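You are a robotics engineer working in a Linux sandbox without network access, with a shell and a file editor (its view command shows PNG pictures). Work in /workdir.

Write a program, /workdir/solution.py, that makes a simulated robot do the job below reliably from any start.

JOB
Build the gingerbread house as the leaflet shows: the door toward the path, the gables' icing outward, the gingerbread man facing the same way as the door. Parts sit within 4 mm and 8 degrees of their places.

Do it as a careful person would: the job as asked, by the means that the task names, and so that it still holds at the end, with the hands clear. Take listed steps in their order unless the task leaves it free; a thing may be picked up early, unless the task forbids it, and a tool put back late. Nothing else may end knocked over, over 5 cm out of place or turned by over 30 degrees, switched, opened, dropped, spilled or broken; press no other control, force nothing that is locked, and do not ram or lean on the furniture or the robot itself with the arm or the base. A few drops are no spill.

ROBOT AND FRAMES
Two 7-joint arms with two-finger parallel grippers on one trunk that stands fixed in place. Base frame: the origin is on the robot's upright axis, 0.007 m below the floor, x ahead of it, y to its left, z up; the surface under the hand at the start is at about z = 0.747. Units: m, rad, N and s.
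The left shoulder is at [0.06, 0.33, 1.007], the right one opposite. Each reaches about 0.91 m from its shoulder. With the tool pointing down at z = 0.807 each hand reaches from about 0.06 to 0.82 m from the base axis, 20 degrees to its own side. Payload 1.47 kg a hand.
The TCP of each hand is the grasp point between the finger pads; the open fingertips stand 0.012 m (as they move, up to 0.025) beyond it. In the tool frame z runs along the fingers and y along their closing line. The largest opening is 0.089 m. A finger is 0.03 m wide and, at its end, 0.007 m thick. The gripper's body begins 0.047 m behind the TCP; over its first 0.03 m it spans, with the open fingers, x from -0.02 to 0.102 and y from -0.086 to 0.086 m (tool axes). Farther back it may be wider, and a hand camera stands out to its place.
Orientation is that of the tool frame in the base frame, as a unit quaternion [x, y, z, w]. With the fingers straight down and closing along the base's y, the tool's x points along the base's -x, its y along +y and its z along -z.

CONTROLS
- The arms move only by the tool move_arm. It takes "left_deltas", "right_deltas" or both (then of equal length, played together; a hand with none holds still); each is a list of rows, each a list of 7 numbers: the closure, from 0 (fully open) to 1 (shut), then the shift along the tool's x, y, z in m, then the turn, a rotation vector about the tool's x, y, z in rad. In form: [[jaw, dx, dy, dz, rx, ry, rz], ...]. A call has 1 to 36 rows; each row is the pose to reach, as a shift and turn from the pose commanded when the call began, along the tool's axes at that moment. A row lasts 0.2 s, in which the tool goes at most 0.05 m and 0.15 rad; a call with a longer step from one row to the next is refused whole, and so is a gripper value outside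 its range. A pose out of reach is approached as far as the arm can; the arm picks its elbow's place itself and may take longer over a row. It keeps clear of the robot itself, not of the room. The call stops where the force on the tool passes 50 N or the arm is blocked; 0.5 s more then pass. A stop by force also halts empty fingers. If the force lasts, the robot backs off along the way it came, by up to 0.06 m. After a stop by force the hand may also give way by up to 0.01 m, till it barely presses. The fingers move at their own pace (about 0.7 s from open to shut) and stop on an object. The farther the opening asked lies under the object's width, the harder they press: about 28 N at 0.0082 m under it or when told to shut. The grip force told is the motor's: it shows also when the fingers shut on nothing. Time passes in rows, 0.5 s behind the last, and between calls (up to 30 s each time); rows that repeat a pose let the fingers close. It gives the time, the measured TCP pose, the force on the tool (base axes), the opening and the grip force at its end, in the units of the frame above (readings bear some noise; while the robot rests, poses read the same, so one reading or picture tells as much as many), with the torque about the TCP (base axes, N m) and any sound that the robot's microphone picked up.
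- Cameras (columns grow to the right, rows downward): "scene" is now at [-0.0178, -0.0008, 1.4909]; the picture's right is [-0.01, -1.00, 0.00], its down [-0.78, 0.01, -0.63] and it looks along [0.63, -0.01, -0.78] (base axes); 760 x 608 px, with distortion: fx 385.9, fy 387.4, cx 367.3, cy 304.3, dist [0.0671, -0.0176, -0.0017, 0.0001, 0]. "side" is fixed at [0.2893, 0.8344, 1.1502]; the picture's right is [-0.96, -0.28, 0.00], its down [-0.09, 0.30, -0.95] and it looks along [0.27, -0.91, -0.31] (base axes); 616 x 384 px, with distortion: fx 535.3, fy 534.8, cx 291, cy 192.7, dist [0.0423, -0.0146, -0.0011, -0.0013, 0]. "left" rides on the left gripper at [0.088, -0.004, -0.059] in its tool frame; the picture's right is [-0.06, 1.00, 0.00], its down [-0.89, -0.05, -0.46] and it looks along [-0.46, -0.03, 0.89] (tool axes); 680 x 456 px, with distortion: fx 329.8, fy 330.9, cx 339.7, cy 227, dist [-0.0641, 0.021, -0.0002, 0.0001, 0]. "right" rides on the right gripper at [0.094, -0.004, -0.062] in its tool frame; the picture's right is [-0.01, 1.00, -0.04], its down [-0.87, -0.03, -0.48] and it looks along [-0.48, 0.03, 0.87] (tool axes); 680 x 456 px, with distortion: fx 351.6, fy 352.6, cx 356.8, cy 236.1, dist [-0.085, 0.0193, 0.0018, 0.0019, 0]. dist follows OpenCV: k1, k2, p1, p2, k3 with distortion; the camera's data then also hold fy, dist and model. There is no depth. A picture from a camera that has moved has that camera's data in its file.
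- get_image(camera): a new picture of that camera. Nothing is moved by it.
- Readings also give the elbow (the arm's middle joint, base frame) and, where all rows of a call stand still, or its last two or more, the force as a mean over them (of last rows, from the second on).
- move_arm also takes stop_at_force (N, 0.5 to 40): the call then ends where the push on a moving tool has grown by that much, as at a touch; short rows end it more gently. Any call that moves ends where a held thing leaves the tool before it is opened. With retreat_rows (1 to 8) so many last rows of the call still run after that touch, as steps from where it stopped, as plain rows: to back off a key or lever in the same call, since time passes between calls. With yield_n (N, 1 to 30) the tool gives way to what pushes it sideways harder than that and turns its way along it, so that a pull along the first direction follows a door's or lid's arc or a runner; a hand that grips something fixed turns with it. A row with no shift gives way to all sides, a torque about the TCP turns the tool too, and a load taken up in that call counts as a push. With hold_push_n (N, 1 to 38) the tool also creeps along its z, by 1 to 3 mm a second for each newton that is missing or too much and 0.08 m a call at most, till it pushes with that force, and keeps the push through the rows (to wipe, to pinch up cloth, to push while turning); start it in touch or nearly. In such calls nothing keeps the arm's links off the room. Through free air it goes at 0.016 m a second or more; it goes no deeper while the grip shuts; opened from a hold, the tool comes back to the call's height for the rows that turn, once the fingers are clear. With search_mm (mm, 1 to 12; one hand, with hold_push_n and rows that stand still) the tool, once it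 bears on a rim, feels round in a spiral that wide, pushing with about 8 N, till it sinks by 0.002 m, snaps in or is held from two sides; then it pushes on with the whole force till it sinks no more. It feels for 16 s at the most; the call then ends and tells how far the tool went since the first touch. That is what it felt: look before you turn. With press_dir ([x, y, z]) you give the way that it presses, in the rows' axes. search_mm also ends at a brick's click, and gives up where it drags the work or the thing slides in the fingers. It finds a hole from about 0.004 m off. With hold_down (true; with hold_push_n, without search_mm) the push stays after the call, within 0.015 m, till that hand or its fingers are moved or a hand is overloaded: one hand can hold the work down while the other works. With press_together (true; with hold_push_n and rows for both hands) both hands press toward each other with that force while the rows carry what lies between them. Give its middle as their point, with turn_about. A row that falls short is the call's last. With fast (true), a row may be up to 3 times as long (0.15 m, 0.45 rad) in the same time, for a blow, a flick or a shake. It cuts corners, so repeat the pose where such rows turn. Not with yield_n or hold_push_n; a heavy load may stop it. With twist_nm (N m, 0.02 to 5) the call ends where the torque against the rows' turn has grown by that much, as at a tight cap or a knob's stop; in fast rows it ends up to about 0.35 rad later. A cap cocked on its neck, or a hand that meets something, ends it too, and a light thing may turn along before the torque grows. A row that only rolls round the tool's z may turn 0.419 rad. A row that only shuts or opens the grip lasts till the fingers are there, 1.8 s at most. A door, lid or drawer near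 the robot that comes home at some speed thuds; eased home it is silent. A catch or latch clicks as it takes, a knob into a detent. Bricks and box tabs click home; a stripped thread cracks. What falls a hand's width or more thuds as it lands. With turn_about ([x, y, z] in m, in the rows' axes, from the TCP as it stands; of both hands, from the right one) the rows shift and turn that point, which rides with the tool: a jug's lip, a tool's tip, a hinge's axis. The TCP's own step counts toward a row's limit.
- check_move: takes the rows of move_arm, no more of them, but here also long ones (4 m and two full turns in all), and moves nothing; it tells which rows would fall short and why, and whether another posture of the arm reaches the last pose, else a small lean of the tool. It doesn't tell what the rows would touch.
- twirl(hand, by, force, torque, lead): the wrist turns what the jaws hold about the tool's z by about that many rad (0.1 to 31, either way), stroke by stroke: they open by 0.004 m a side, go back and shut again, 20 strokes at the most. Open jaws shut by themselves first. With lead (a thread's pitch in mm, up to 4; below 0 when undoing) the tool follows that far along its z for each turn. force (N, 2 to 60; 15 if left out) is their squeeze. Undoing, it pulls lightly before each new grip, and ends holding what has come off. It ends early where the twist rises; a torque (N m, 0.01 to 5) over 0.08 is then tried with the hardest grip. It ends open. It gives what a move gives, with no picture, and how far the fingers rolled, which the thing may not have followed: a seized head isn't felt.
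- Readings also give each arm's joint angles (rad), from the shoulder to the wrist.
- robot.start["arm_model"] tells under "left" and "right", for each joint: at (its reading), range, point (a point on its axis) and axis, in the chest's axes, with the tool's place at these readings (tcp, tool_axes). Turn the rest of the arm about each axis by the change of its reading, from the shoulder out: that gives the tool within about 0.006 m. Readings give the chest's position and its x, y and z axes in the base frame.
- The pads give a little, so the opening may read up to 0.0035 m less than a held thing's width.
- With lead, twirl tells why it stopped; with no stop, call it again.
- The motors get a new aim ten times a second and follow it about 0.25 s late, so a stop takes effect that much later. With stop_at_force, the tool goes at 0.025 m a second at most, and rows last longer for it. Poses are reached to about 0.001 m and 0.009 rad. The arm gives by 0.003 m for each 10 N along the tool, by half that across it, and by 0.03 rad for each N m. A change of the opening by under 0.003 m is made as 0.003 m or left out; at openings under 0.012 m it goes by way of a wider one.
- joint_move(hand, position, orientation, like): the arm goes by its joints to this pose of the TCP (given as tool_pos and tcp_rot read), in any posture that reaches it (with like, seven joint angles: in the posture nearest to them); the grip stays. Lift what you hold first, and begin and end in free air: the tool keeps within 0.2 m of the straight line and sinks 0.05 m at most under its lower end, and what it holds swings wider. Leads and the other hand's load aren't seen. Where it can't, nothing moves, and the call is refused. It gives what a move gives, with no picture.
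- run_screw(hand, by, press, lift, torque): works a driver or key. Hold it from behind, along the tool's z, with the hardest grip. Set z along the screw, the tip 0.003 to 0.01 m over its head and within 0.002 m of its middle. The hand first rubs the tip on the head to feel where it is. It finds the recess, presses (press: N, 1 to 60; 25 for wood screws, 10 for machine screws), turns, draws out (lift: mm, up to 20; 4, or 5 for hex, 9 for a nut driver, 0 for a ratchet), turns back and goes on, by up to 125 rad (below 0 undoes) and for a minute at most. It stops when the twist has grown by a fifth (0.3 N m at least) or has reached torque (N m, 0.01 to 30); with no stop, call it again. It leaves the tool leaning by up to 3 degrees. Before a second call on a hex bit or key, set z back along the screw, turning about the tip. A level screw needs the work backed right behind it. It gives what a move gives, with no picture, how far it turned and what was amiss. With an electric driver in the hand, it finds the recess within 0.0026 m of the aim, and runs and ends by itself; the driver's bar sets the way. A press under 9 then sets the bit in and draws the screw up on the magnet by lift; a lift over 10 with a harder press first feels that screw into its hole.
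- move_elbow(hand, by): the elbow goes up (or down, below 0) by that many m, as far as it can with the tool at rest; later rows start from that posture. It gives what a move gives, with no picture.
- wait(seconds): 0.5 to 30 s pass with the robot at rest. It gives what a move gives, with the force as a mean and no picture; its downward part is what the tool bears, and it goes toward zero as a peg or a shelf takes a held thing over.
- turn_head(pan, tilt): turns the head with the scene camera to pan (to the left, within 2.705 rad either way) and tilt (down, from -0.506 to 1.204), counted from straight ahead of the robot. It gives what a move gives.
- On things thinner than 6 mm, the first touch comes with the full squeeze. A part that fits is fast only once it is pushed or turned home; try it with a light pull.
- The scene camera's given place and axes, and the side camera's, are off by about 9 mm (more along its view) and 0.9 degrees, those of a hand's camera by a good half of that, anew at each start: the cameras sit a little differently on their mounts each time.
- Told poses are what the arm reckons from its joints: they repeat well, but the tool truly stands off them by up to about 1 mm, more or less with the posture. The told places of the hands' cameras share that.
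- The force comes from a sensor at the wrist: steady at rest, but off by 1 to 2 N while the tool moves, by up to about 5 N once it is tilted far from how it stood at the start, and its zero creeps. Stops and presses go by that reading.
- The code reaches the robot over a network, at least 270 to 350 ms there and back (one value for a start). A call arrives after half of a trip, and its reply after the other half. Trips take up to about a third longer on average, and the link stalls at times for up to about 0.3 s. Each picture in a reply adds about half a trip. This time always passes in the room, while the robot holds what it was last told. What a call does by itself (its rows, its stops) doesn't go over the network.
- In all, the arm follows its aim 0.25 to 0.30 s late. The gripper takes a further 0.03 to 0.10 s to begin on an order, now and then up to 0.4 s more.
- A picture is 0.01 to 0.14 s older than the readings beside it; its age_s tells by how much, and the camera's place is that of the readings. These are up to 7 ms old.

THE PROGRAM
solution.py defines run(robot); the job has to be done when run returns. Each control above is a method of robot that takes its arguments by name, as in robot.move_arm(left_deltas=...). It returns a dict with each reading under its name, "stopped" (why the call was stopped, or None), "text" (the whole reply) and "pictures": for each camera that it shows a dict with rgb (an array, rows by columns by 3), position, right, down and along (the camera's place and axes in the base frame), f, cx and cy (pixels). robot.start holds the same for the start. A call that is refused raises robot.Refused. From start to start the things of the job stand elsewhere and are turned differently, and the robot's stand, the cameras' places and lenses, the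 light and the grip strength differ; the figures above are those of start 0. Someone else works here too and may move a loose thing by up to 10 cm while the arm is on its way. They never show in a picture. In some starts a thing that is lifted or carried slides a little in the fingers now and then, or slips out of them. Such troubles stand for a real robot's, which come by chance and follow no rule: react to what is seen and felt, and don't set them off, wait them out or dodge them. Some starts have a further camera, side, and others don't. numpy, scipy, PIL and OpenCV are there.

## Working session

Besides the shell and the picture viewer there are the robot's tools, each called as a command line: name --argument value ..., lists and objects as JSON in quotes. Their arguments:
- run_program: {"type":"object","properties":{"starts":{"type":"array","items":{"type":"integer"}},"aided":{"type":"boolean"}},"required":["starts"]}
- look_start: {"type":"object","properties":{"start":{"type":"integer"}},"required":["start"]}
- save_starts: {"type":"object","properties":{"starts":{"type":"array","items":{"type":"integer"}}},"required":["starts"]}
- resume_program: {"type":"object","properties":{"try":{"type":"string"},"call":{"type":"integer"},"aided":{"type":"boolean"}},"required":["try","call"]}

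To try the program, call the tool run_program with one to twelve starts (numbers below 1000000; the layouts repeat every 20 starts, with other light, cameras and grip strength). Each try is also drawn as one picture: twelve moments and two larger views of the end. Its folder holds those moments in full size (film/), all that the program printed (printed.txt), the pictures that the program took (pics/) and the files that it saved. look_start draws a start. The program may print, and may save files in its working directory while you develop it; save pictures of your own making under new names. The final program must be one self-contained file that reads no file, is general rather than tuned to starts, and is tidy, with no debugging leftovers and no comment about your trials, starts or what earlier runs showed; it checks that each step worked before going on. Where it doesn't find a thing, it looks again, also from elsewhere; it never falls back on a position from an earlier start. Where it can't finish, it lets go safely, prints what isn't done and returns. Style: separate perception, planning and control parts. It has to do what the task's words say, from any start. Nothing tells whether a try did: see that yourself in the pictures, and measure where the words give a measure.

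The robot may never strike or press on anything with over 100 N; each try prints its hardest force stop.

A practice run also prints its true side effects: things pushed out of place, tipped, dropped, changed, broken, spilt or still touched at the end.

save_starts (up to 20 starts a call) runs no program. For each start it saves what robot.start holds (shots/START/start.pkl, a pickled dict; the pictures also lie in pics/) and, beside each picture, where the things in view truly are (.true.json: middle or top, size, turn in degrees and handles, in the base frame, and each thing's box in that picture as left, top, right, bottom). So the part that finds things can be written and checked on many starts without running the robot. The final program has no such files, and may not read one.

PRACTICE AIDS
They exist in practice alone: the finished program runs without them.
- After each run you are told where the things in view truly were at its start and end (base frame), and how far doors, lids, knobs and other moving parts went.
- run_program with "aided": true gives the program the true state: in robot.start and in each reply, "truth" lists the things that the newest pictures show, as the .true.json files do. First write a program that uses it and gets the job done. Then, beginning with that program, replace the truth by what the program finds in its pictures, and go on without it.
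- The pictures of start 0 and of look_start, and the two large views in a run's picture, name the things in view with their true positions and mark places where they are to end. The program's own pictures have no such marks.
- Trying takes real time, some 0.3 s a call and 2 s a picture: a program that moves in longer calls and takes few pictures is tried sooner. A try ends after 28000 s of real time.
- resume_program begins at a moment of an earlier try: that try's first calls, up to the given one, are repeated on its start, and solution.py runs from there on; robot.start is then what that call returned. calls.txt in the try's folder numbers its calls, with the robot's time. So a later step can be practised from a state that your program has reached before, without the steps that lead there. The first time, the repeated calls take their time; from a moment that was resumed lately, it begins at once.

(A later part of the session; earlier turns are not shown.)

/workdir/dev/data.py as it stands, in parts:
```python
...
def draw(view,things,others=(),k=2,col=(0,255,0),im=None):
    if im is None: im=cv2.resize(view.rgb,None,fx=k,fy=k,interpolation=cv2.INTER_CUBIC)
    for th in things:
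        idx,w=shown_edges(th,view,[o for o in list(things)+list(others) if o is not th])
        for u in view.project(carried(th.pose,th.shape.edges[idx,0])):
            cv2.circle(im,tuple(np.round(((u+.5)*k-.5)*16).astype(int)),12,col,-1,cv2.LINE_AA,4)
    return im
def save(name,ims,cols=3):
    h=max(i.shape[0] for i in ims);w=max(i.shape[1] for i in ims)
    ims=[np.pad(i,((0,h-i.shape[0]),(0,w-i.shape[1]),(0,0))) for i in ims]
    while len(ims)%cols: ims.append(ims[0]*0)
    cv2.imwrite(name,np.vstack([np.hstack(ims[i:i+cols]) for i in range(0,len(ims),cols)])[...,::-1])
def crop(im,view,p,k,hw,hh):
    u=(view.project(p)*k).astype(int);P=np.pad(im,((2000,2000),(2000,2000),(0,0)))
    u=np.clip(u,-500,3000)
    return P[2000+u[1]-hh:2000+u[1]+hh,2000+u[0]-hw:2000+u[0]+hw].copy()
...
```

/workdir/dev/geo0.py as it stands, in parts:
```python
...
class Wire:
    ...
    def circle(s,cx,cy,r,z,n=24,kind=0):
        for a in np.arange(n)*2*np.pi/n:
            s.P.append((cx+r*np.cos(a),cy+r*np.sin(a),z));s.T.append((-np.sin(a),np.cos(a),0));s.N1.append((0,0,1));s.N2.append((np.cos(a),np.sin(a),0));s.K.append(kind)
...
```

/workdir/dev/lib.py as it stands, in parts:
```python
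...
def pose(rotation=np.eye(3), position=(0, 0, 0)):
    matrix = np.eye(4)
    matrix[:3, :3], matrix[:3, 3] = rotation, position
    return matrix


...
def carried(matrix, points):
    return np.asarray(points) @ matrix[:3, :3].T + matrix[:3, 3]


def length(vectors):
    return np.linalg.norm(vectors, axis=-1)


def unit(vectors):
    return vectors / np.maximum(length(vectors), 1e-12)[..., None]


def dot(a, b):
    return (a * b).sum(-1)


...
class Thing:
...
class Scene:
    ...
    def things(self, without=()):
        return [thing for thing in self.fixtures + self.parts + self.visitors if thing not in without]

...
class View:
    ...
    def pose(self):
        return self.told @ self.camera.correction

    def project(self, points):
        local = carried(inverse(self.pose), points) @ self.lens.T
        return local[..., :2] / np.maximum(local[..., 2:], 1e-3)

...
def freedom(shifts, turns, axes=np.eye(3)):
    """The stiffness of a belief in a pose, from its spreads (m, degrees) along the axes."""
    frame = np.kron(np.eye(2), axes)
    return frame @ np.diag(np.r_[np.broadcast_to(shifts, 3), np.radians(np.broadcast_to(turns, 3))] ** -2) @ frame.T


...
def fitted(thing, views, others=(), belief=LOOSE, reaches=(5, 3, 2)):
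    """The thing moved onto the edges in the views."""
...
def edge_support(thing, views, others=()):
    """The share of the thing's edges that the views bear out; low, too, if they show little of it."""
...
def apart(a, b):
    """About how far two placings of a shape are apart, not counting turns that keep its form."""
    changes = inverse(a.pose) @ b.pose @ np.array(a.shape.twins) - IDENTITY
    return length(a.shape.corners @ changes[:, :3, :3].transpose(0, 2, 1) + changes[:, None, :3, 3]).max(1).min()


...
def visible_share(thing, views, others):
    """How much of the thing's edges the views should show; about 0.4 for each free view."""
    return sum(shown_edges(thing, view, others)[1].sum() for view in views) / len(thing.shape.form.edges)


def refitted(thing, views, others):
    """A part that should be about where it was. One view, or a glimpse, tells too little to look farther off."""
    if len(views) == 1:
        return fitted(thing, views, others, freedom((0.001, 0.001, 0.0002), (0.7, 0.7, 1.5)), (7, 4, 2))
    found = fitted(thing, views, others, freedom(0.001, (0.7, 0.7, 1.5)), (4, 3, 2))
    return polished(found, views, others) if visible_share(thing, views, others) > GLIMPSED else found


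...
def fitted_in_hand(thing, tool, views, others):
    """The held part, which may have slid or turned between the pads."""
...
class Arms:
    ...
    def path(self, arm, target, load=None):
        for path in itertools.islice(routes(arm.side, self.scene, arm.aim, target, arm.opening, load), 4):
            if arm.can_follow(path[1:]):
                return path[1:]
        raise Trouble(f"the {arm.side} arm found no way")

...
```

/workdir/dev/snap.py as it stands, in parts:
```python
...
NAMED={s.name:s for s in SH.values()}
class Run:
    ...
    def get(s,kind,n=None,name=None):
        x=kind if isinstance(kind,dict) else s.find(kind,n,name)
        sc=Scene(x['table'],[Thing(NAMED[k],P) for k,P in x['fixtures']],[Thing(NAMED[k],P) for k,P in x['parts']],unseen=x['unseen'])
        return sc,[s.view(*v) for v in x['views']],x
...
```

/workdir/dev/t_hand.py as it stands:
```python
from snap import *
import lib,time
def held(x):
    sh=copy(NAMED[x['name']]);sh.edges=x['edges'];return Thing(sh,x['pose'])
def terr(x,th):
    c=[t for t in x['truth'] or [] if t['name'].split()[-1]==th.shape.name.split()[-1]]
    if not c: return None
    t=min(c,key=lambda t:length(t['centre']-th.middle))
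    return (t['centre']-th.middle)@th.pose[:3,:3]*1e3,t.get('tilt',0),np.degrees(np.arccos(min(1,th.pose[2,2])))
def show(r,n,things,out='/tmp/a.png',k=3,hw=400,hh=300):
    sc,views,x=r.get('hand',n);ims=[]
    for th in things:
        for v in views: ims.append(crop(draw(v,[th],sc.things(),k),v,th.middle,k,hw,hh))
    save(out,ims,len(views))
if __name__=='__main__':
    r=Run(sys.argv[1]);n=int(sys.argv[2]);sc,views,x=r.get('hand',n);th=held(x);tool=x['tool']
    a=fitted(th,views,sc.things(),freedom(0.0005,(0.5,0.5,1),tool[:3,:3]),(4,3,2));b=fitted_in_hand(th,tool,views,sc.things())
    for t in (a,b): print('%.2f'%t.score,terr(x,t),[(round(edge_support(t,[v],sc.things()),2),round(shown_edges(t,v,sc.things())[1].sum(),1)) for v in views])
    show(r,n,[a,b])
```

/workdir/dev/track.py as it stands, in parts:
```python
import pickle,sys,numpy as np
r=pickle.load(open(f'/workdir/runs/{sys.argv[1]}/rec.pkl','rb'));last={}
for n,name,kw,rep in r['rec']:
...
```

View /tmp/a.png

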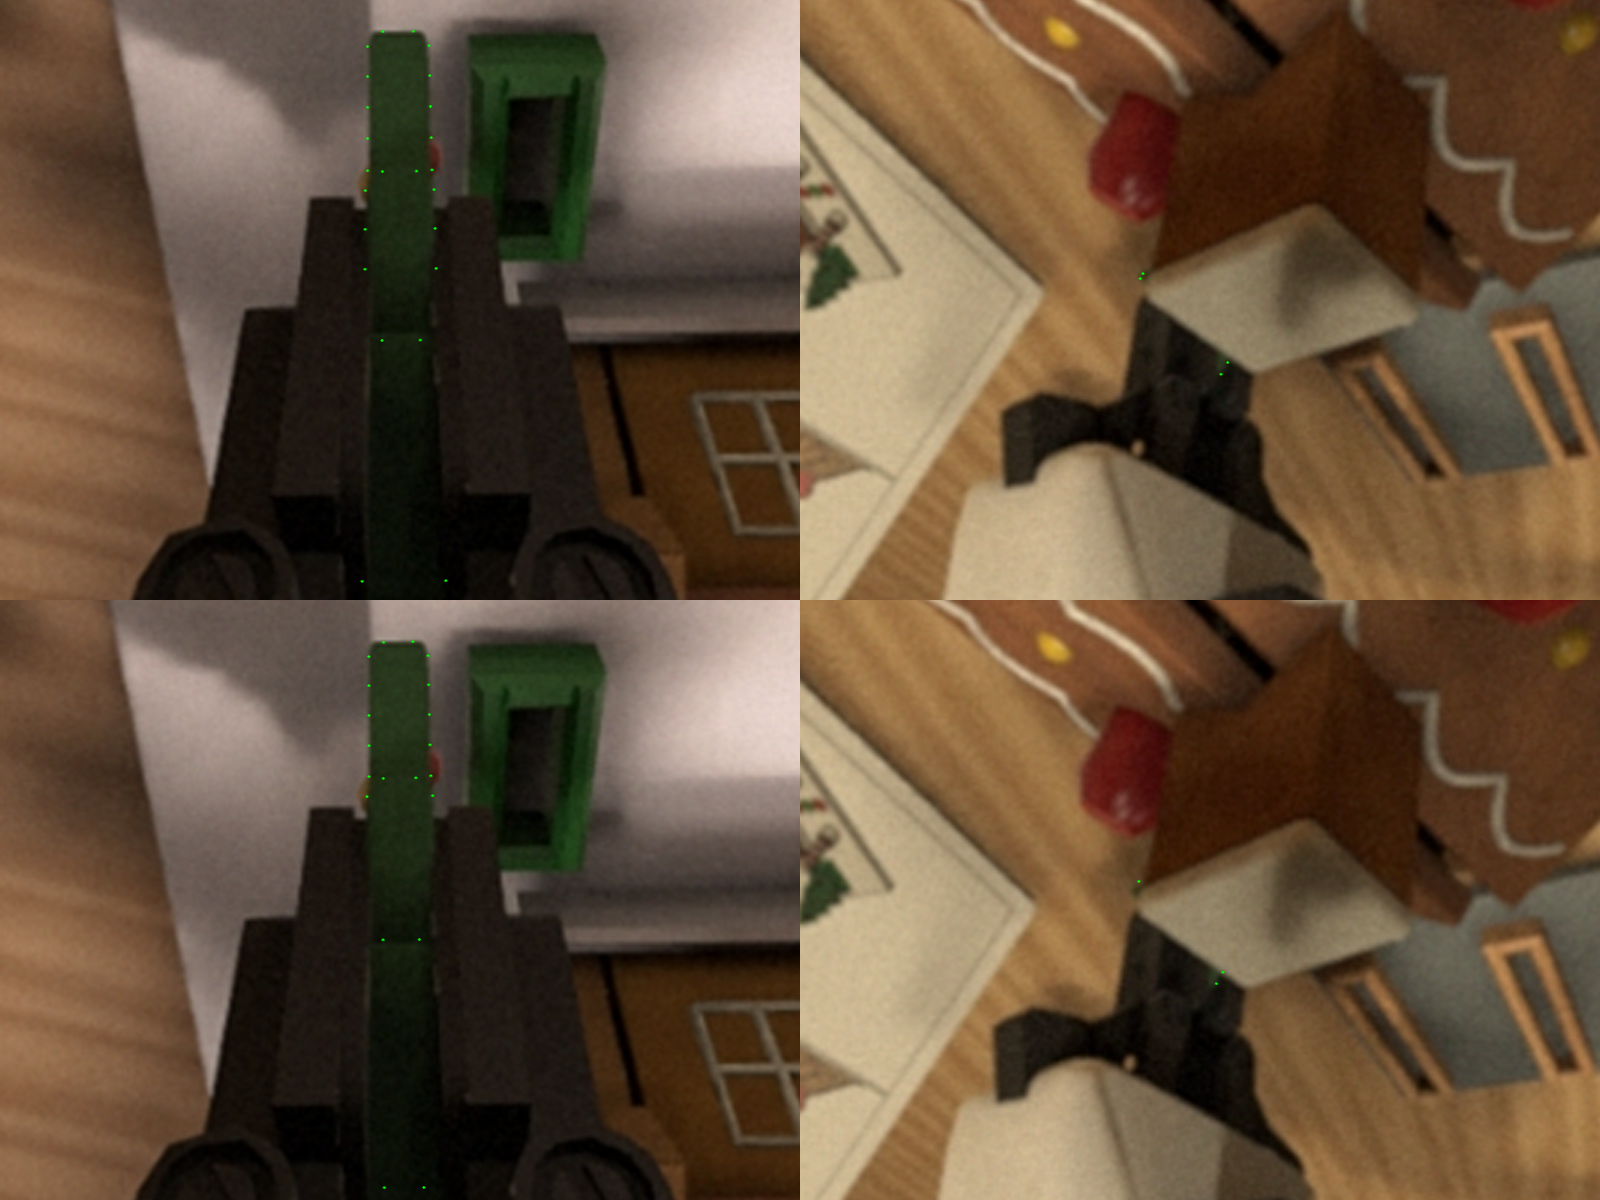

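```bash
cd /workdir/dev; cat > t_hands.py <<'E'
from t_hand import *
import os
np.set_printoptions(precision=1,suppress=True,linewidth=200)
runs=sorted(os.path.basename(d) for p in sys.argv[2:] for d in glob.glob('/workdir/runs/'+p))[int(sys.argv[1])::2]
for name in runs:
    r=Run(name);cnt=0
    for x in r.snaps:
        if x['kind']!='hand' or len(x['views'])<2: continue
        sc,views,x=r.get(x);th=held(x);tool=x['tool'];cnt+=1
        a=fitted(th,views,sc.things(),freedom(0.0005,(0.5,0.5,1),tool[:3,:3]),(4,3,2));b=fitted_in_hand(th,tool,views,sc.things())
        if apart(a,b)>0.0008:
            ea,eb=terr(x,a),terr(x,b)
            sh=[round(float(visible_share(t,[v],sc.things())),2) for t in(a,b) for v in views]
            es=[round(float(edge_support(t,[v],sc.things())),2) for t in(a,b) for v in views]
            print(name[2:3],name[9:],x['n'],x['name'][-6:],'%.2f>%.2f'%(a.score,b.score),'ap %.1f'%(apart(a,b)*1e3),'sh',sh,'es',es,*(('err %.1f>%.1f'%(length(ea[0]-(0,0,.5)),length(eb[0]-(0,0,.5))),'tilt %d %.1f>%.1f'%(ea[1],ea[2],eb[2])) if ea else ()),flush=True)
    print(name,cnt)
E
(OMP_NUM_THREADS=1 python3 t_hands.py 0 '027*' '030*' > /tmp/h0 2>&1 &  OMP_NUM_THREADS=1 python3 t_hands.py 1 '027*' '030*' > /tmp/h1 2>&1; wait); cat /tmp/h0 /tmp/h1
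```

```text
7 0 213 e wall 0.90>0.97 ap 2.1 sh [0.16, 0.5, 0.16, 0.48] es [0.46, 0.57, 0.52, 0.61] err 0.6>1.7 tilt 0 0.3>0.7
7 0 216 e wall 0.80>0.87 ap 1.6 sh [0.11, 0.28, 0.12, 0.29] es [0.44, 0.49, 0.51, 0.52] err 2.4>1.5 tilt 0 0.4>0.2
7 0 335 ad man 0.84>0.97 ap 1.4 sh [0.17, 0.17, 0.17, 0.17] es [0.43, 0.34, 0.49, 0.4] err 0.8>1.4 tilt 0 0.1>1.1
7 0 342 ad man 0.86>0.94 ap 2.0 sh [0.17, 0.15, 0.18, 0.15] es [0.48, 0.28, 0.48, 0.37] err 1.5>2.7 tilt 1 0.1>1.0
7 0 373 tree 0.89>1.49 ap 7.5 sh [0.17, 0.29, 0.18, 0.3] es [0.52, 0.2, 0.67, 0.46] err 5.4>1.1 tilt 4 0.2>4.5
7 0 380 tree 1.38>1.45 ap 0.8 sh [0.16, 0.2, 0.16, 0.2] es [0.63, 0.39, 0.65, 0.42] err 1.7>2.0 tilt 1 0.2>0.7
027_start0 22
7 3 112  gable 1.12>1.20 ap 1.4 sh [0.15, 0.44, 0.15, 0.43] es [0.58, 0.61, 0.6, 0.66] err 0.6>0.2 tilt 0 0.3>0.9
7 3 213 e wall 0.86>0.96 ap 1.9 sh [0.17, 0.51, 0.16, 0.5] es [0.31, 0.59, 0.29, 0.68] err 0.6>1.6 tilt 0 0.1>0.8
7 3 223 e wall 0.58>0.69 ap 5.6 sh [0.13, 0.1, 0.13, 0.1] es [0.29, 0.39, 0.38, 0.42] err 1.6>4.2 tilt 0 0.2>2.8
7 3 451 ad man 0.70>0.77 ap 3.2 sh [0.14, 0.16, 0.14, 0.16] es [0.48, 0.17, 0.48, 0.24] err 0.4>1.0 tilt 0 0.1>3.1
7 3 484 tree 1.00>1.10 ap 1.1 sh [0.19, 0.29, 0.18, 0.3] es [0.42, 0.34, 0.43, 0.38] err 0.5>1.0 tilt 0 0.2>0.3
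7 3 527  stick 0.58>0.64 ap 0.8 sh [0.12, 0.05, 0.12, 0.05] es [0.48, 0.23, 0.49, 0.28] err 1.4>1.4 tilt 0 0.2>1.4
027_start3 22
7 6 108  gable 0.26>1.16 ap 17.3 sh [0.12, 0.47, 0.13, 0.47] es [0.21, 0.12, 0.52, 0.66] err 17.5>1.6 tilt 0 0.2>0.7
7 6 140  gable 1.13>1.24 ap 0.8 sh [0.16, 0.38, 0.16, 0.38] es [0.56, 0.63, 0.59, 0.7] err 0.8>0.7 tilt 0 0.1>0.2
7 6 184 e wall 0.71>0.77 ap 1.1 sh [0.08, 0.15, 0.09, 0.15] es [0.37, 0.44, 0.46, 0.44] err 1.4>1.6 tilt 1 0.1>0.7
7 6 247 e wall 0.71>0.78 ap 1.7 sh [0.17, 0.48, 0.16, 0.48] es [0.26, 0.49, 0.39, 0.5] err 0.7>1.7 tilt 0 0.1>0.6
7 6 266 e wall 0.83>0.95 ap 1.1 sh [0.18, 0.51, 0.19, 0.5] es [0.58, 0.47, 0.64, 0.55] err 0.9>0.2 tilt 0 0.2>0.2
7 6 433 ad man 0.52>0.90 ap 4.0 sh [0.12, 0.19, 0.1, 0.17] es [0.34, 0.17, 0.4, 0.41] err 0.8>2.2 tilt 0 0.2>1.4
7 6 437 ad man 0.77>0.85 ap 1.5 sh [0.1, 0.18, 0.1, 0.17] es [0.37, 0.34, 0.43, 0.36] err 2.2>1.8 tilt 1 0.1>1.6
7 6 486 tree 0.90>0.99 ap 2.1 sh [0.19, 0.23, 0.18, 0.24] es [0.39, 0.28, 0.43, 0.31] err 1.1>2.0 tilt 1 0.1>0.5
7 6 490 tree 0.96>1.04 ap 4.1 sh [0.18, 0.24, 0.18, 0.25] es [0.42, 0.3, 0.51, 0.28] err 2.1>5.2 tilt 2 0.3>0.9
7 6 493 tree 0.71>0.95 ap 4.9 sh [0.18, 0.25, 0.19, 0.24] es [0.41, 0.14, 0.36, 0.33] err 4.4>0.9 tilt 2 0.5>1.0
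027_start6 30
0 25 184 e wall 0.88>0.99 ap 1.2 sh [0.18, 0.51, 0.18, 0.5] es [0.2, 0.66, 0.28, 0.72] err 1.6>1.4 tilt 1 0.5>0.7
0 25 191 e wall 0.81>0.88 ap 1.1 sh [0.11, 0.29, 0.11, 0.29] es [0.26, 0.58, 0.3, 0.62] err 0.5>1.1 tilt 0 0.1>0.1
0 25 229 e wall 0.64>0.77 ap 2.0 sh [0.2, 0.52, 0.2, 0.52] es [0.3, 0.42, 0.44, 0.48] err 1.2>1.1 tilt 0 0.2>0.5
0 25 239 e wall 0.64>0.84 ap 1.5 sh [0.05, 0.47, 0.05, 0.46] es [0.34, 0.39, 0.3, 0.53] err 0.6>1.6 tilt 1 0.2>0.6
0 25 522 ad man 0.80>0.88 ap 2.4 sh [0.15, 0.2, 0.15, 0.21] es [0.37, 0.36, 0.42, 0.4] err 0.6>0.7 tilt 0 0.1>2.9
0 25 575 tree 0.95>1.04 ap 2.0 sh [0.17, 0.3, 0.18, 0.29] es [0.38, 0.33, 0.39, 0.37] err 0.6>1.6 tilt 0 0.2>0.3
0 25 578 tree 0.97>1.14 ap 1.8 sh [0.18, 0.3, 0.18, 0.3] es [0.3, 0.39, 0.38, 0.44] err 1.3>0.7 tilt 0 0.3>0.5
0 25 655  stick 0.68>0.79 ap 4.3 sh [0.14, 0.03, 0.13, 0.03] es [0.35, 0.17, 0.38, 0.38] err 0.6>1.7 tilt 0 0.2>5.3
030_start25 31
0 28 225 e wall 0.78>0.89 ap 1.4 sh [0.15, 0.48, 0.15, 0.47] es [0.55, 0.45, 0.56, 0.53] err 1.3>0.8 tilt 0 0.4>0.5
0 28 373 ad man 0.75>0.85 ap 3.1 sh [0.16, 0.2, 0.16, 0.2] es [0.41, 0.29, 0.5, 0.3] err 1.0>2.7 tilt 0 0.2>0.9
0 28 385 ad man 0.86>0.94 ap 3.3 sh [0.15, 0.19, 0.15, 0.18] es [0.47, 0.33, 0.49, 0.38] err 2.7>2.4 tilt 1 0.4>3.5
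0 28 415 tree 0.98>1.19 ap 4.2 sh [0.26, 0.16, 0.25, 0.16] es [0.49, 0.15, 0.58, 0.21] err 1.3>1.5 tilt 1 0.2>4.2
0 28 419 tree 1.08>1.19 ap 1.2 sh [0.25, 0.15, 0.25, 0.15] es [0.52, 0.2, 0.54, 0.26] err 1.6>2.4 tilt 4 0.2>0.2
0 28 454  stick 0.63>0.71 ap 4.9 sh [0.12, 0.05, 0.12, 0.03] es [0.52, 0.17, 0.45, 0.36] err 1.9>2.1 tilt 0 0.4>1.8
0 28 479  stick 0.47>0.70 ap 1.7 sh [0.12, 0.02, 0.12, 0.02] es [0.33, 0.18, 0.47, 0.29] err 1.1>0.5 tilt 0 0.2>0.6
030_start28 26
0 31 111  gable 1.03>1.10 ap 1.5 sh [0.14, 0.37, 0.14, 0.37] es [0.45, 0.6, 0.49, 0.63] err 0.6>0.3 tilt 0 0.3>0.6
0 31 173 e wall 0.64>0.72 ap 1.2 sh [0.18, 0.51, 0.18, 0.51] es [0.26, 0.44, 0.3, 0.49] err 0.9>1.5 tilt 0 0.3>0.5
0 31 214 e wall 0.73>0.79 ap 1.3 sh [0.17, 0.42, 0.17, 0.41] es [0.27, 0.51, 0.26, 0.57] err 0.8>1.5 tilt 0 0.2>0.5
0 31 364 ad man 0.61>0.93 ap 2.3 sh [0.14, 0.16, 0.14, 0.14] es [0.32, 0.24, 0.44, 0.4] err 0.9>0.7 tilt 0 0.1>1.1
0 31 368 ad man 0.68>0.90 ap 3.4 sh [0.14, 0.13, 0.14, 0.14] es [0.45, 0.16, 0.47, 0.34] err 0.8>2.5 tilt 1 0.2>0.9
0 31 371 ad man 0.81>0.90 ap 2.6 sh [0.14, 0.16, 0.14, 0.15] es [0.41, 0.34, 0.47, 0.34] err 2.5>1.7 tilt 1 0.5>0.6
030_start31 26
0 33 172 e wall 0.55>0.75 ap 1.5 sh [0.31, 0.56, 0.15, 0.56] es [0.27, 0.36, 0.5, 0.44] err 1.0>0.7 tilt 0 0.2>0.5
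0 33 207 e wall 0.71>0.78 ap 0.8 sh [0.13, 0.46, 0.15, 0.46] es [0.41, 0.43, 0.46, 0.48] err 1.5>1.9 tilt 0 0.3>0.2
0 33 392 ad man 0.53>0.81 ap 4.0 sh [0.15, 0.14, 0.15, 0.15] es [0.35, 0.13, 0.46, 0.27] err 1.6>1.3 tilt 0 0.2>4.1
0 33 396 ad man 0.69>0.81 ap 7.6 sh [0.15, 0.14, 0.15, 0.14] es [0.48, 0.13, 0.42, 0.32] err 1.3>3.1 tilt 4 0.2>6.4
0 33 448 tree 1.10>1.22 ap 1.0 sh [0.22, 0.22, 0.23, 0.22] es [0.51, 0.29, 0.56, 0.33] err 0.5>0.7 tilt 0 0.1>0.8
0 33 517  stick 0.78>0.86 ap 4.3 sh [0.13, 0.05, 0.12, 0.04] es [0.34, 0.42, 0.35, 0.51] err 0.9>1.9 tilt 0 0.2>5.0
030_start33 27
0 35 112  gable 1.16>1.24 ap 1.3 sh [0.2, 0.44, 0.2, 0.44] es [0.5, 0.68, 0.57, 0.71] err 1.0>1.0 tilt 0 0.2>0.7
0 35 215 e wall 0.78>0.93 ap 2.0 sh [0.17, 0.48, 0.17, 0.49] es [0.51, 0.46, 0.47, 0.6] err 0.5>1.9 tilt 0 0.3>0.3
0 35 368 ad man 0.63>0.86 ap 2.9 sh [0.17, 0.15, 0.16, 0.14] es [0.37, 0.19, 0.52, 0.24] err 1.2>1.9 tilt 0 0.2>2.2
0 35 421 tree 0.94>1.23 ap 1.8 sh [0.24, 0.23, 0.24, 0.22] es [0.42, 0.27, 0.51, 0.38] err 0.8>1.4 tilt 0 0.2>0.8
0 35 425 tree 1.23>1.29 ap 2.8 sh [0.24, 0.21, 0.23, 0.21] es [0.51, 0.38, 0.54, 0.39] err 1.2>2.2 tilt 1 0.2>2.3
030_start35 27
0 37 111  gable 0.97>1.11 ap 1.5 sh [0.21, 0.44, 0.19, 0.44] es [0.37, 0.6, 0.38, 0.7] err 0.4>1.4 tilt 0 0.1>0.5
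0 37 145  gable 0.87>0.94 ap 1.0 sh [0.15, 0.36, 0.15, 0.36] es [0.41, 0.49, 0.38, 0.56] err 0.8>0.9 tilt 0 0.3>0.6
0 37 326 ad man 0.57>0.78 ap 7.0 sh [0.16, 0.16, 0.15, 0.14] es [0.35, 0.17, 0.47, 0.23] err 0.5>3.9 tilt 0 0.4>4.4
0 37 340 ad man 0.67>0.77 ap 3.5 sh [0.15, 0.17, 0.16, 0.13] es [0.42, 0.2, 0.43, 0.27] err 4.4>1.7 tilt 5 0.2>0.9
0 37 388 ad man 0.74>0.86 ap 1.3 sh [0.16, 0.07, 0.16, 0.08] es [0.38, 0.25, 0.41, 0.34] err 1.0>1.2 tilt 0 0.4>1.7
0 37 395 ad man 0.71>0.78 ap 1.5 sh [0.15, 0.01, 0.15, 0.01] es [0.34, 0.07, 0.37, 0.12] err 1.4>1.9 tilt 1 0.3>0.9
0 37 405 ad man 0.79>0.92 ap 6.2 sh [0.15, 0.01, 0.14, 0.01] es [0.38, 0.12, 0.47, 0.02] err 1.4>4.3 tilt 0 0.3>5.0
0 37 437 tree 1.03>1.18 ap 5.1 sh [0.17, 0.15, 0.17, 0.13] es [0.46, 0.28, 0.52, 0.3] err 0.9>3.7 tilt 0 0.1>2.4
0 37 440 tree 0.96>1.21 ap 2.9 sh [0.15, 0.14, 0.16, 0.14] es [0.45, 0.23, 0.51, 0.35] err 3.2>1.9 tilt 2 0.2>2.0
030_start37 27
7 2 110  gable 0.61>1.19 ap 3.8 sh [0.19, 0.44, 0.19, 0.46] es [0.48, 0.26, 0.57, 0.68] err 3.2>0.6 tilt 0 0.8>0.7
7 2 248 e wall 0.67>0.75 ap 2.9 sh [0.15, 0.39, 0.15, 0.38] es [0.34, 0.43, 0.31, 0.51] err 1.2>1.8 tilt 0 0.1>1.6
7 2 452 ad man 0.60>0.79 ap 5.3 sh [0.12, 0.14, 0.12, 0.17] es [0.36, 0.2, 0.37, 0.35] err 1.5>1.6 tilt 0 0.3>2.9
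7 2 505 tree 1.21>1.30 ap 1.1 sh [0.17, 0.25, 0.17, 0.26] es [0.48, 0.42, 0.51, 0.45] err 0.4>1.1 tilt 0 0.6>0.7
7 2 543  stick 0.50>0.73 ap 1.1 sh [0.11, 0.04, 0.12, 0.05] es [0.38, 0.32, 0.38, 0.29] err 0.9>0.9 tilt 1 0.3>1.7
027_start2 30
7 4 154  gable 0.74>1.05 ap 2.3 sh [0.18, 0.52, 0.18, 0.52] es [0.43, 0.39, 0.58, 0.57] err 1.9>1.4 tilt 72 72.4>72.5
7 4 187  gable 1.11>1.24 ap 1.0 sh [0.19, 0.45, 0.19, 0.45] es [0.54, 0.62, 0.6, 0.7] err 1.1>1.0 tilt 0 0.1>0.2
7 4 320 e wall 0.75>0.92 ap 2.1 sh [0.18, 0.49, 0.12, 0.48] es [0.34, 0.5, 0.49, 0.57] err 0.7>1.4 tilt 0 0.2>1.1
7 4 330 e wall 0.85>0.94 ap 1.4 sh [0.1, 0.4, 0.1, 0.4] es [0.43, 0.53, 0.48, 0.59] err 1.5>1.0 tilt 1 0.2>1.1
7 4 530 ad man 0.53>0.85 ap 4.3 sh [0.17, 0.2, 0.17, 0.21] es [0.29, 0.21, 0.36, 0.42] err 2.3>1.4 tilt 2 0.2>2.1
7 4 568 tree 1.21>1.35 ap 1.3 sh [0.19, 0.23, 0.18, 0.23] es [0.54, 0.36, 0.56, 0.44] err 1.4>1.4 tilt 0 0.2>1.1
7 4 637  stick 0.88>0.94 ap 3.9 sh [0.12, 0.04, 0.12, 0.04] es [0.4, 0.42, 0.4, 0.54] err 1.2>2.4 tilt 0 0.2>4.3
027_start4 21
7 9 178 e wall 0.77>0.85 ap 1.8 sh [0.1, 0.54, 0.1, 0.54] es [0.39, 0.48, 0.41, 0.53] err 1.2>0.6 tilt 0 0.2>1.3
7 9 181 e wall 0.95>1.02 ap 1.3 sh [0.09, 0.65, 0.09, 0.64] es [0.4, 0.61, 0.44, 0.65] err 0.6>0.8 tilt 1 0.1>1.0
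7 9 207 e wall 0.52>0.97 ap 11.2 sh [0.17, 0.48, 0.18, 0.51] es [0.33, 0.3, 0.54, 0.61] err 10.8>0.5 tilt 0 0.1>0.4
7 9 348 ad man 0.80>0.89 ap 1.7 sh [0.15, 0.21, 0.15, 0.2] es [0.39, 0.34, 0.46, 0.36] err 1.0>1.3 tilt 0 0.1>1.4
7 9 355 ad man 0.90>0.97 ap 1.5 sh [0.13, 0.2, 0.13, 0.2] es [0.42, 0.41, 0.54, 0.38] err 1.7>1.4 tilt 1 0.3>0.6
7 9 387 tree 0.52>1.39 ap 27.5 sh [0.28, 0.29, 0.26, 0.31] es [0.24, 0.14, 0.55, 0.47] err 25.6>0.6 tilt 1 0.2>2.2
027_start9 24
0 27 112  gable 1.15>1.25 ap 1.0 sh [0.15, 0.45, 0.16, 0.45] es [0.73, 0.58, 0.68, 0.67] err 1.0>1.5 tilt 0 0.3>0.6
0 27 215 e wall 0.72>0.98 ap 1.7 sh [0.14, 0.47, 0.13, 0.47] es [0.54, 0.4, 0.54, 0.6] err 1.5>2.6 tilt 0 0.1>0.2
0 27 378 ad man 0.61>0.75 ap 4.1 sh [0.13, 0.14, 0.13, 0.14] es [0.32, 0.24, 0.46, 0.23] err 0.2>1.0 tilt 0 0.1>4.5
0 27 430 tree 1.05>1.28 ap 1.3 sh [0.17, 0.24, 0.2, 0.23] es [0.45, 0.33, 0.51, 0.43] err 0.8>1.3 tilt 0 0.2>0.2
0 27 437 tree 1.00>1.09 ap 1.0 sh [0.16, 0.23, 0.18, 0.23] es [0.35, 0.37, 0.38, 0.41] err 1.4>1.6 tilt 1 0.1>0.7
0 27 505  stick 0.59>0.67 ap 4.3 sh [0.11, 0.05, 0.12, 0.05] es [0.26, 0.37, 0.3, 0.5] err 1.1>1.6 tilt 1 0.3>5.0
030_start27 26
0 30 142  gable 0.18>1.12 ap 34.2 sh [0.18, 0.42, 0.2, 0.41] es [0.2, 0.05, 0.47, 0.67] err 23.3>0.3 tilt 8 0.2>8.3
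0 30 276 e wall 0.83>0.92 ap 1.0 sh [0.12, 0.49, 0.13, 0.48] es [0.52, 0.49, 0.51, 0.57] err 0.1>1.0 tilt 0 0.3>0.5
0 30 385 ad man 0.68>0.87 ap 1.3 sh [0.17, 0.14, 0.17, 0.14] es [0.4, 0.21, 0.5, 0.27] err 0.9>2.1 tilt 0 0.3>0.5
0 30 392 ad man 0.81>0.90 ap 3.7 sh [0.17, 0.14, 0.18, 0.14] es [0.45, 0.27, 0.5, 0.3] err 2.2>2.4 tilt 1 0.1>4.1
0 30 535  stick 0.60>0.67 ap 3.3 sh [0.12, 0.06, 0.1, 0.05] es [0.44, 0.29, 0.43, 0.42] err 1.0>2.2 tilt 0 0.3>4.5
030_start30 23
0 32 227 e wall 0.92>1.03 ap 1.9 sh [0.15, 0.38, 0.15, 0.37] es [0.53, 0.56, 0.5, 0.67] err 0.8>0.9 tilt 0 0.1>0.7
0 32 301 e wall 0.82>1.07 ap 2.3 sh [0.09, 0.4, 0.09, 0.41] es [0.6, 0.46, 0.73, 0.62] err 3.6>2.0 tilt 1 0.1>0.7
0 32 311 e wall 0.92>1.03 ap 1.9 sh [0.05, 0.34, 0.05, 0.34] es [0.31, 0.59, 0.42, 0.65] err 2.6>1.6 tilt 0 0.5>0.8
030_start32 23
0 34 110  gable 1.03>1.10 ap 1.3 sh [0.14, 0.37, 0.14, 0.36] es [0.41, 0.62, 0.43, 0.65] err 1.7>2.1 tilt 0 0.4>0.8
0 34 142  gable 0.81>1.08 ap 1.9 sh [0.15, 0.36, 0.16, 0.36] es [0.49, 0.41, 0.48, 0.63] err 0.9>1.9 tilt 0 0.2>0.3
0 34 175 e wall 0.77>0.85 ap 0.9 sh [0.18, 0.65, 0.17, 0.63] es [0.26, 0.53, 0.25, 0.6] err 1.6>1.9 tilt 1 0.1>0.4
0 34 215 e wall 0.74>0.81 ap 1.0 sh [0.17, 0.48, 0.17, 0.48] es [0.33, 0.49, 0.43, 0.51] err 1.9>1.6 tilt 1 0.0>0.3
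0 34 356 ad man 0.51>0.79 ap 2.8 sh [0.14, 0.2, 0.13, 0.2] es [0.33, 0.16, 0.44, 0.31] err 0.8>2.5 tilt 0 0.1>1.6
0 34 360 ad man 0.66>0.77 ap 3.5 sh [0.13, 0.19, 0.13, 0.2] es [0.4, 0.23, 0.42, 0.31] err 2.5>1.6 tilt 1 0.3>0.6
0 34 406 tree 1.13>1.22 ap 1.6 sh [0.19, 0.29, 0.18, 0.29] es [0.34, 0.46, 0.43, 0.45] err 2.8>3.4 tilt 1 0.4>1.1
0 34 410 tree 1.10>1.17 ap 2.1 sh [0.18, 0.28, 0.18, 0.27] es [0.43, 0.39, 0.44, 0.42] err 3.6>4.0 tilt 2 0.4>1.4
0 34 413 tree 1.15>1.23 ap 2.4 sh [0.18, 0.29, 0.19, 0.3] es [0.45, 0.4, 0.46, 0.44] err 3.6>2.3 tilt 1 0.5>0.5
0 34 448  stick 0.64>0.70 ap 0.9 sh [0.1, 0.05, 0.1, 0.05] es [0.4, 0.38, 0.41, 0.45] err 0.6>0.7 tilt 0 0.2>1.9
030_start34 24
0 36 213 e wall 0.72>0.79 ap 0.9 sh [0.24, 0.41, 0.25, 0.4] es [0.24, 0.56, 0.29, 0.6] err 1.1>1.5 tilt 0 0.3>0.4
0 36 328 ad man 0.77>0.87 ap 1.7 sh [0.15, 0.14, 0.15, 0.14] es [0.37, 0.33, 0.4, 0.39] err 1.6>1.6 tilt 0 0.1>1.5
0 36 332 ad man 0.69>0.80 ap 1.7 sh [0.15, 0.15, 0.14, 0.15] es [0.37, 0.26, 0.37, 0.36] err 1.5>2.5 tilt 2 0.3>0.6
0 36 382 tree 0.95>1.05 ap 3.8 sh [0.21, 0.29, 0.22, 0.29] es [0.29, 0.39, 0.44, 0.34] err 1.1>1.1 tilt 0 0.2>3.5
0 36 389 tree 0.97>1.07 ap 3.9 sh [0.22, 0.28, 0.21, 0.29] es [0.41, 0.31, 0.4, 0.38] err 1.2>0.5 tilt 3 0.3>3.4
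0 36 419  stick 0.50>0.61 ap 1.0 sh [0.12, 0.05, 0.12, 0.05] es [0.38, 0.27, 0.44, 0.35] err 0.6>0.5 tilt 0 0.2>2.0
030_start36 26
0 39 113  gable 0.91>0.99 ap 1.4 sh [0.19, 0.37, 0.19, 0.36] es [0.61, 0.43, 0.64, 0.47] err 1.0>1.0 tilt 0 0.3>0.7
0 39 174 e wall 0.67>0.82 ap 1.6 sh [0.16, 0.49, 0.16, 0.5] es [0.59, 0.34, 0.57, 0.47] err 0.4>1.1 tilt 0 0.2>0.3
0 39 324 ad man 0.67>0.86 ap 2.4 sh [0.17, 0.19, 0.17, 0.19] es [0.36, 0.26, 0.48, 0.31] err 0.4>0.9 tilt 0 0.1>2.2
0 39 386 tree 1.22>1.32 ap 6.1 sh [0.16, 0.02, 0.12, 0.01] es [0.49, 0.12, 0.52, 0.14] err 0.3>5.2 tilt 0 0.1>1.2
0 39 389 tree 1.21>1.34 ap 11.2 sh [0.11, 0.02, 0.13, 0.01] es [0.5, 0.13, 0.51, 0.15] err 5.2>12.7 tilt 1 0.3>5.3
0 39 439  stick 0.59>0.66 ap 1.0 sh [0.12, 0.06, 0.12, 0.05] es [0.42, 0.32, 0.45, 0.39] err 0.8>0.8 tilt 0 0.3>1.5
030_start39 26
```

```bash
cd /workdir/dev; cat > v1.py <<'E'
from t_hand import *
ims=[]
for name,n in (('030_start33',392),('030_start37',326),('027_start6',433)):
    r=Run(name);sc,views,x=r.get('hand',n);th=held(x)
    ims+= [crop(draw(views[0],[th],sc.things(),3),views[0],th.middle,3,300,300),crop(draw(views[1],[th],sc.things(),7),views[1],th.middle,7,300,300)]
save('/tmp/a.png',ims[::2]+ims[1::2],3)
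E
python3 v1.py
```

```text
(no output)
```

View /tmp/a.png

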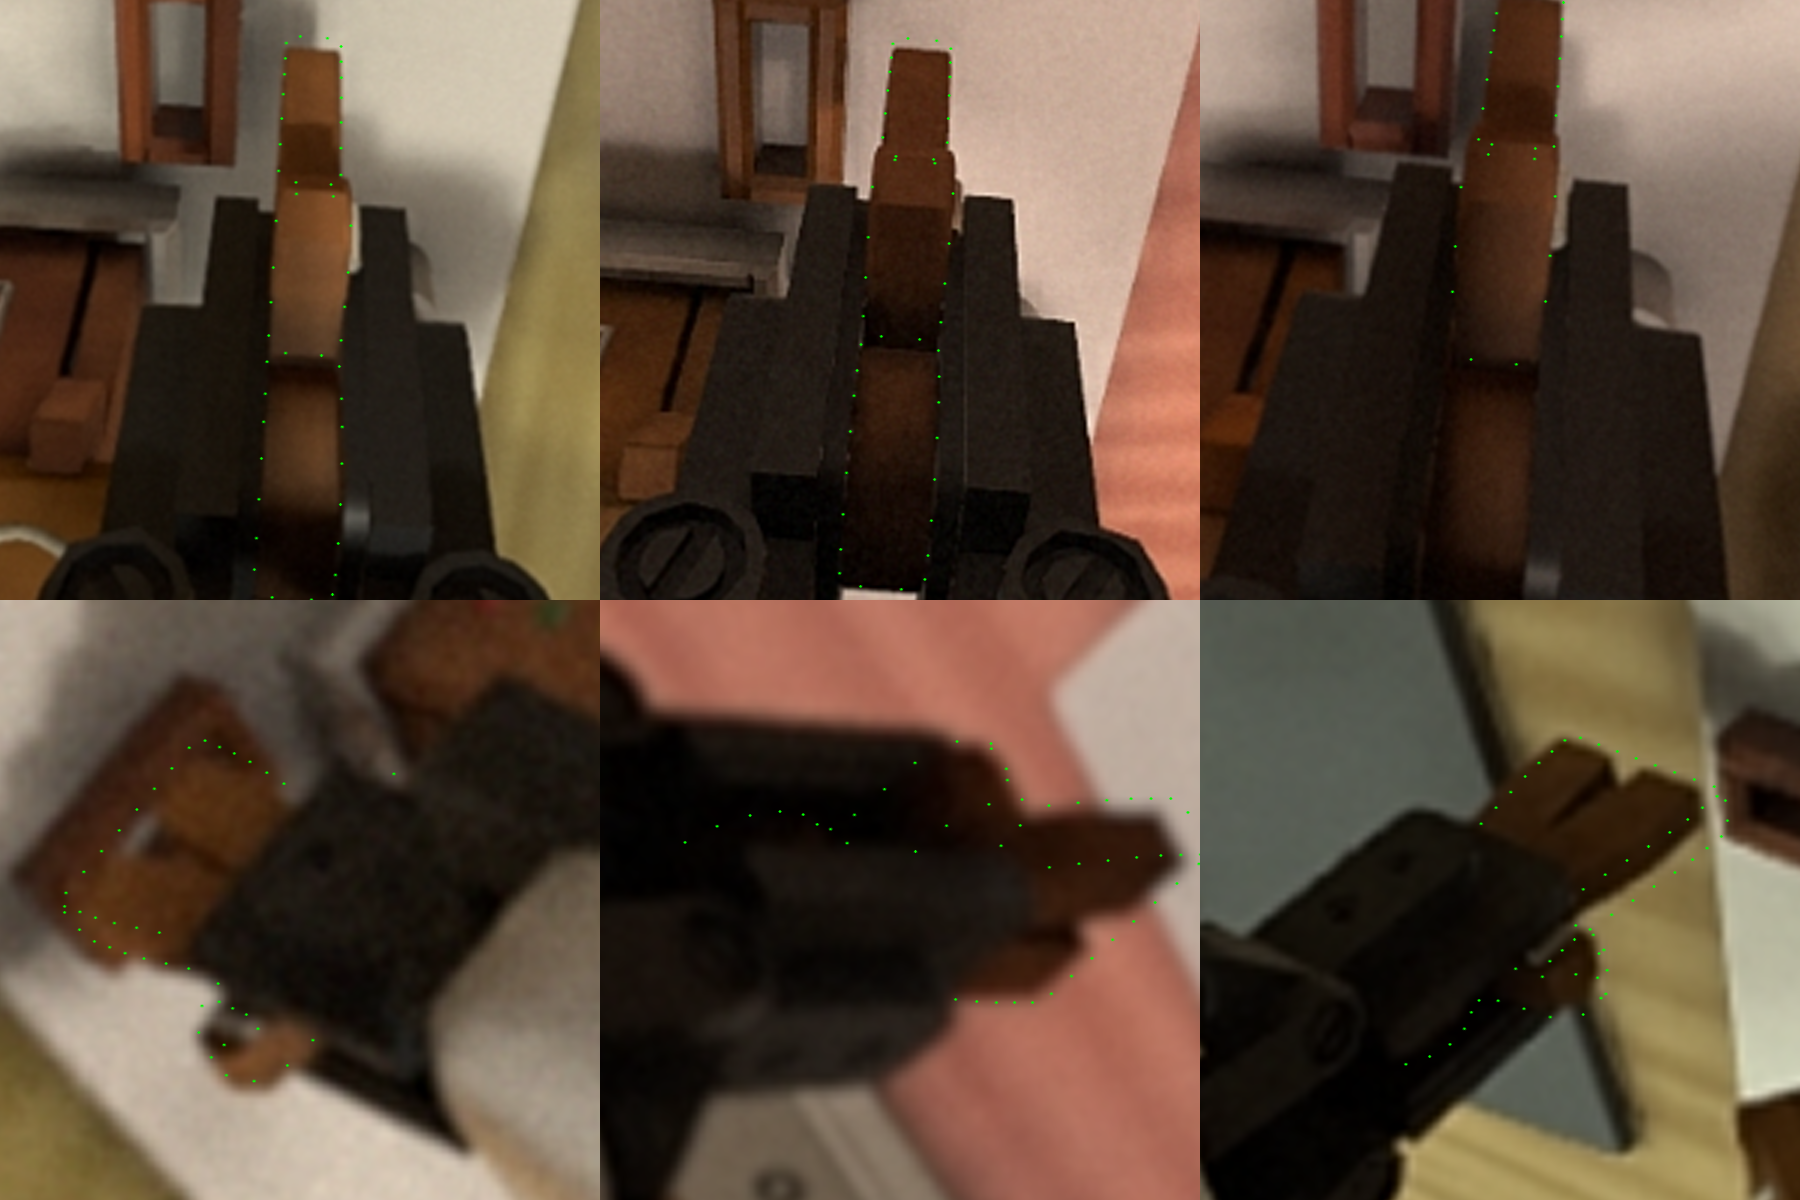

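```bash
cd /workdir/dev; cat > v2.py <<'E'
from t_hand import *
import os
target=sys.argv[1]
def rect(v,th,side,half=.03,top=.078,k=7000):
    xs=np.arange(-half,half,1/k);zs=np.arange(top,-.004,-1/k);X,Z=np.meshgrid(xs,zs)
    P=np.stack([X,np.full(X.shape,side*.004),Z],-1);u=v.project(carried(th.pose,P)).astype(np.float32)
    im=cv2.remap(v.rgb,u,None,cv2.INTER_CUBIC);im=(255*(im/255.)**.7).astype(np.uint8)
    e=th.shape.form.edges;e=e[np.abs(e[:,0,1]-side*.004)<1e-5]
    for p in e[:,0]: cv2.circle(im,(int((p[0]+half)*k),int((top-p[2])*k)),2,(0,255,0),-1)
    return im
A=[];B=[]
for d in sorted(glob.glob('/workdir/runs/030*')+glob.glob('/workdir/runs/027*')):
    r=Run(os.path.basename(d))
    for x in r.snaps:
        if x['kind'] in('hand','refit') and x['name']==target and len(x['views'])==2:
            sc,views,x=r.get(x);th=Thing(NAMED[target],x['pose']);v=views[1]
            if x['kind']=='refit': th=refitted(th,views,[t for t in sc.things() if t.shape is not th.shape])
            c=dot(th.pose[:3,1],unit(v.pose[:3,3]-th.middle))
            (A if x['kind']=='hand' else B).append((abs(c)*edge_support(th,[v],[t for t in sc.things() if t.shape is not th.shape]),rect(v,th,np.sign(c))))
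A.sort(key=lambda a:-a[0]);B.sort(key=lambda a:-a[0])
save('/tmp/a.png',[a[1] for a in A[:6:2]]+[np.mean([a[1] for a in A],0).astype(np.uint8)]+[a[1] for a in B[:3]]+[np.mean([a[1] for a in B],0).astype(np.uint8)],4)
E
python3 v2.py 'gingerbread man'; grep -h -A12 '"gingerbread man"' /workdir/shots/3/pics/*scene.true.json | tr -d ' \n' | cut -c1-600
```

```text
{"time_s":0.0,"things":[{"name":"housebase","centre":[0.479,-0.007,0.758],"size":[0.25,0.2,0.024],"yaw":-80.0,"tilt":0,"foot_top_z":[0.746,0.77],"box":[325,264,423,337]},{"name":"doorgable","centre":[0.507,0.231,0.808],"size":[0.14,0.008,0.105],"yaw":-78.0,"tilt":0,"foot_top_z":[0.755,0.861],"box":[259,273,310,294]},{"name":"windowgable","centre":[0.463,0.243,0.808],"size":[0.14,0.008,0.105],"yaw":-85.0,"tilt":0,"foot_top_z":[0.755,0.861],"box":[252,287,305,312]},{"name":"sidewall","centre":[0.352,0.233,0.789],"size":[0.088,0.008,0.068],"yaw":95.0,"tilt":0,"foot_top_z":[0.755,0.823],"box":[261
```

View /tmp/a.png

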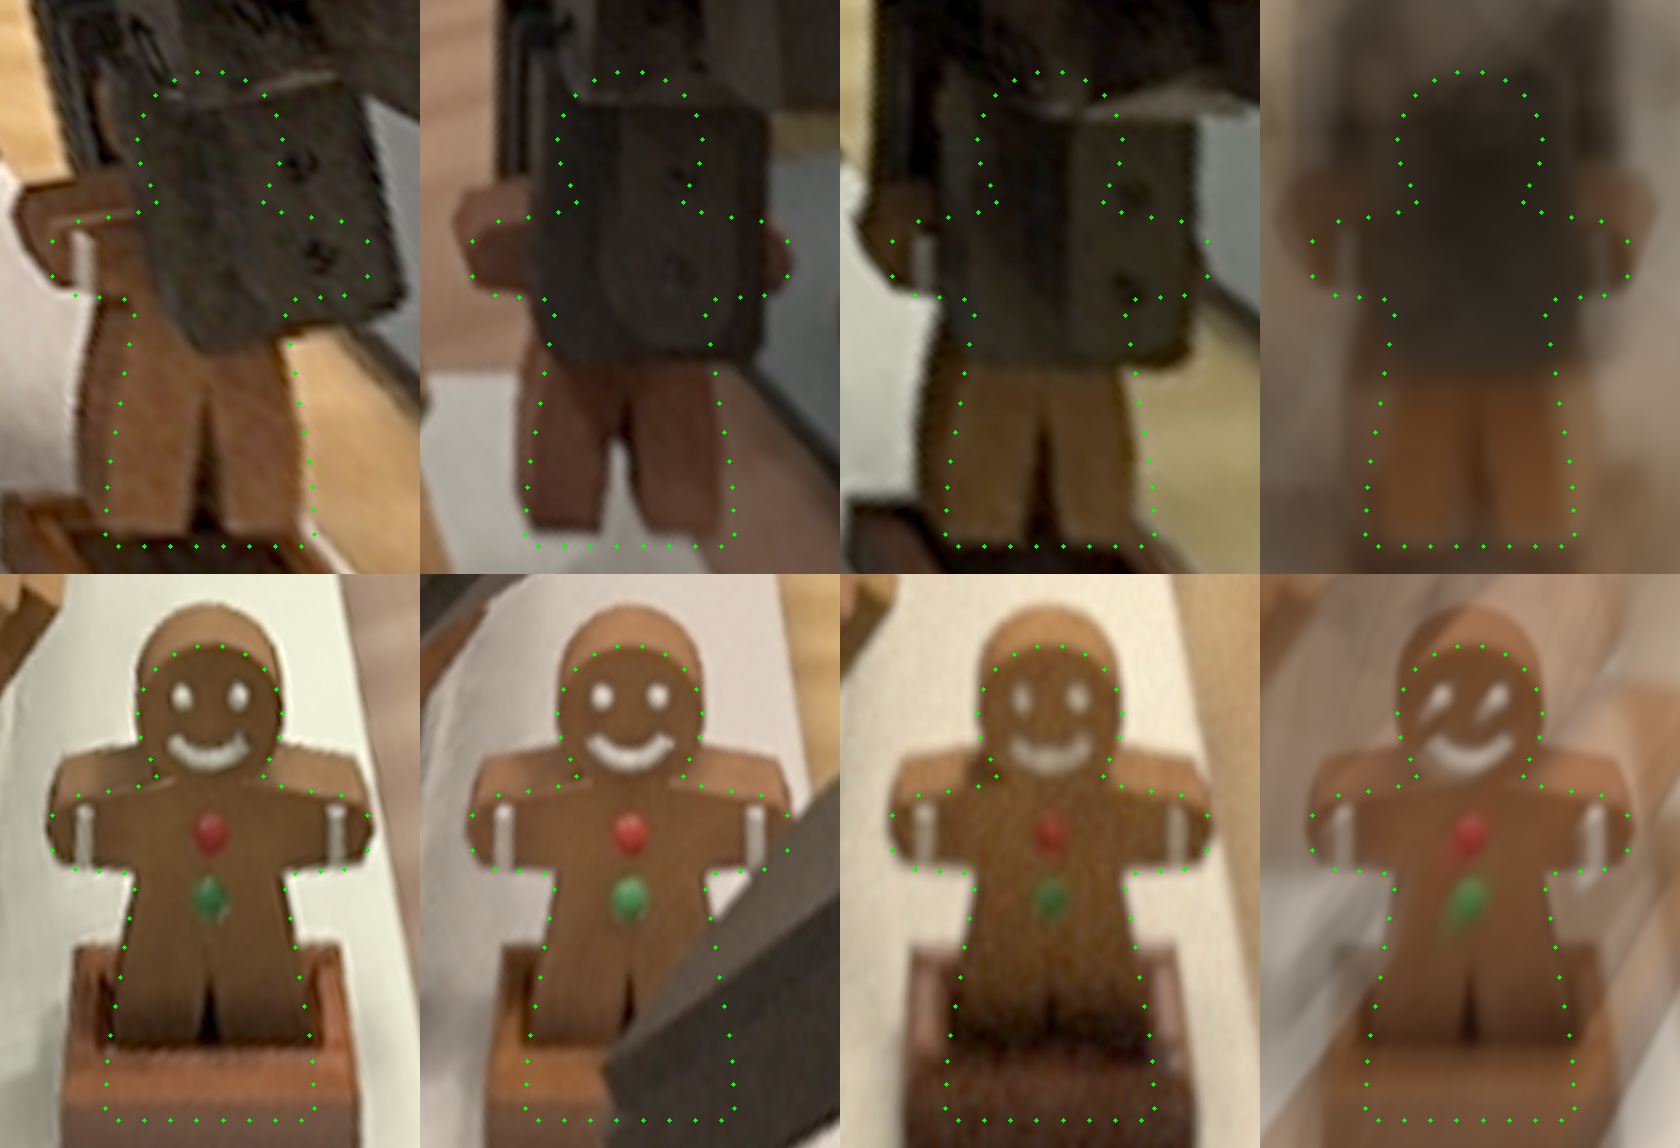

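```bash
cd /workdir/dev; cat ed.py; python3 v2.py 'tree'
```

```text
def sub(f,*pairs):
    f='/workdir/'+f;s=open(f).read()
    for a,b in zip(pairs[::2],pairs[1::2]):
        assert s.count(a)==1,(f,s.count(a),a[:70])
        s=s.replace(a,b)
    open(f,'w').write(s)
def between(f,start,end,new):
    f='/workdir/'+f;s=open(f).read();assert s.count(start)==1,(s.count(start),start)
    i=s.index(start);j=s.index(end,i+1) if end else len(s)
    open(f,'w').write(s[:i]+new+s[j:])
```

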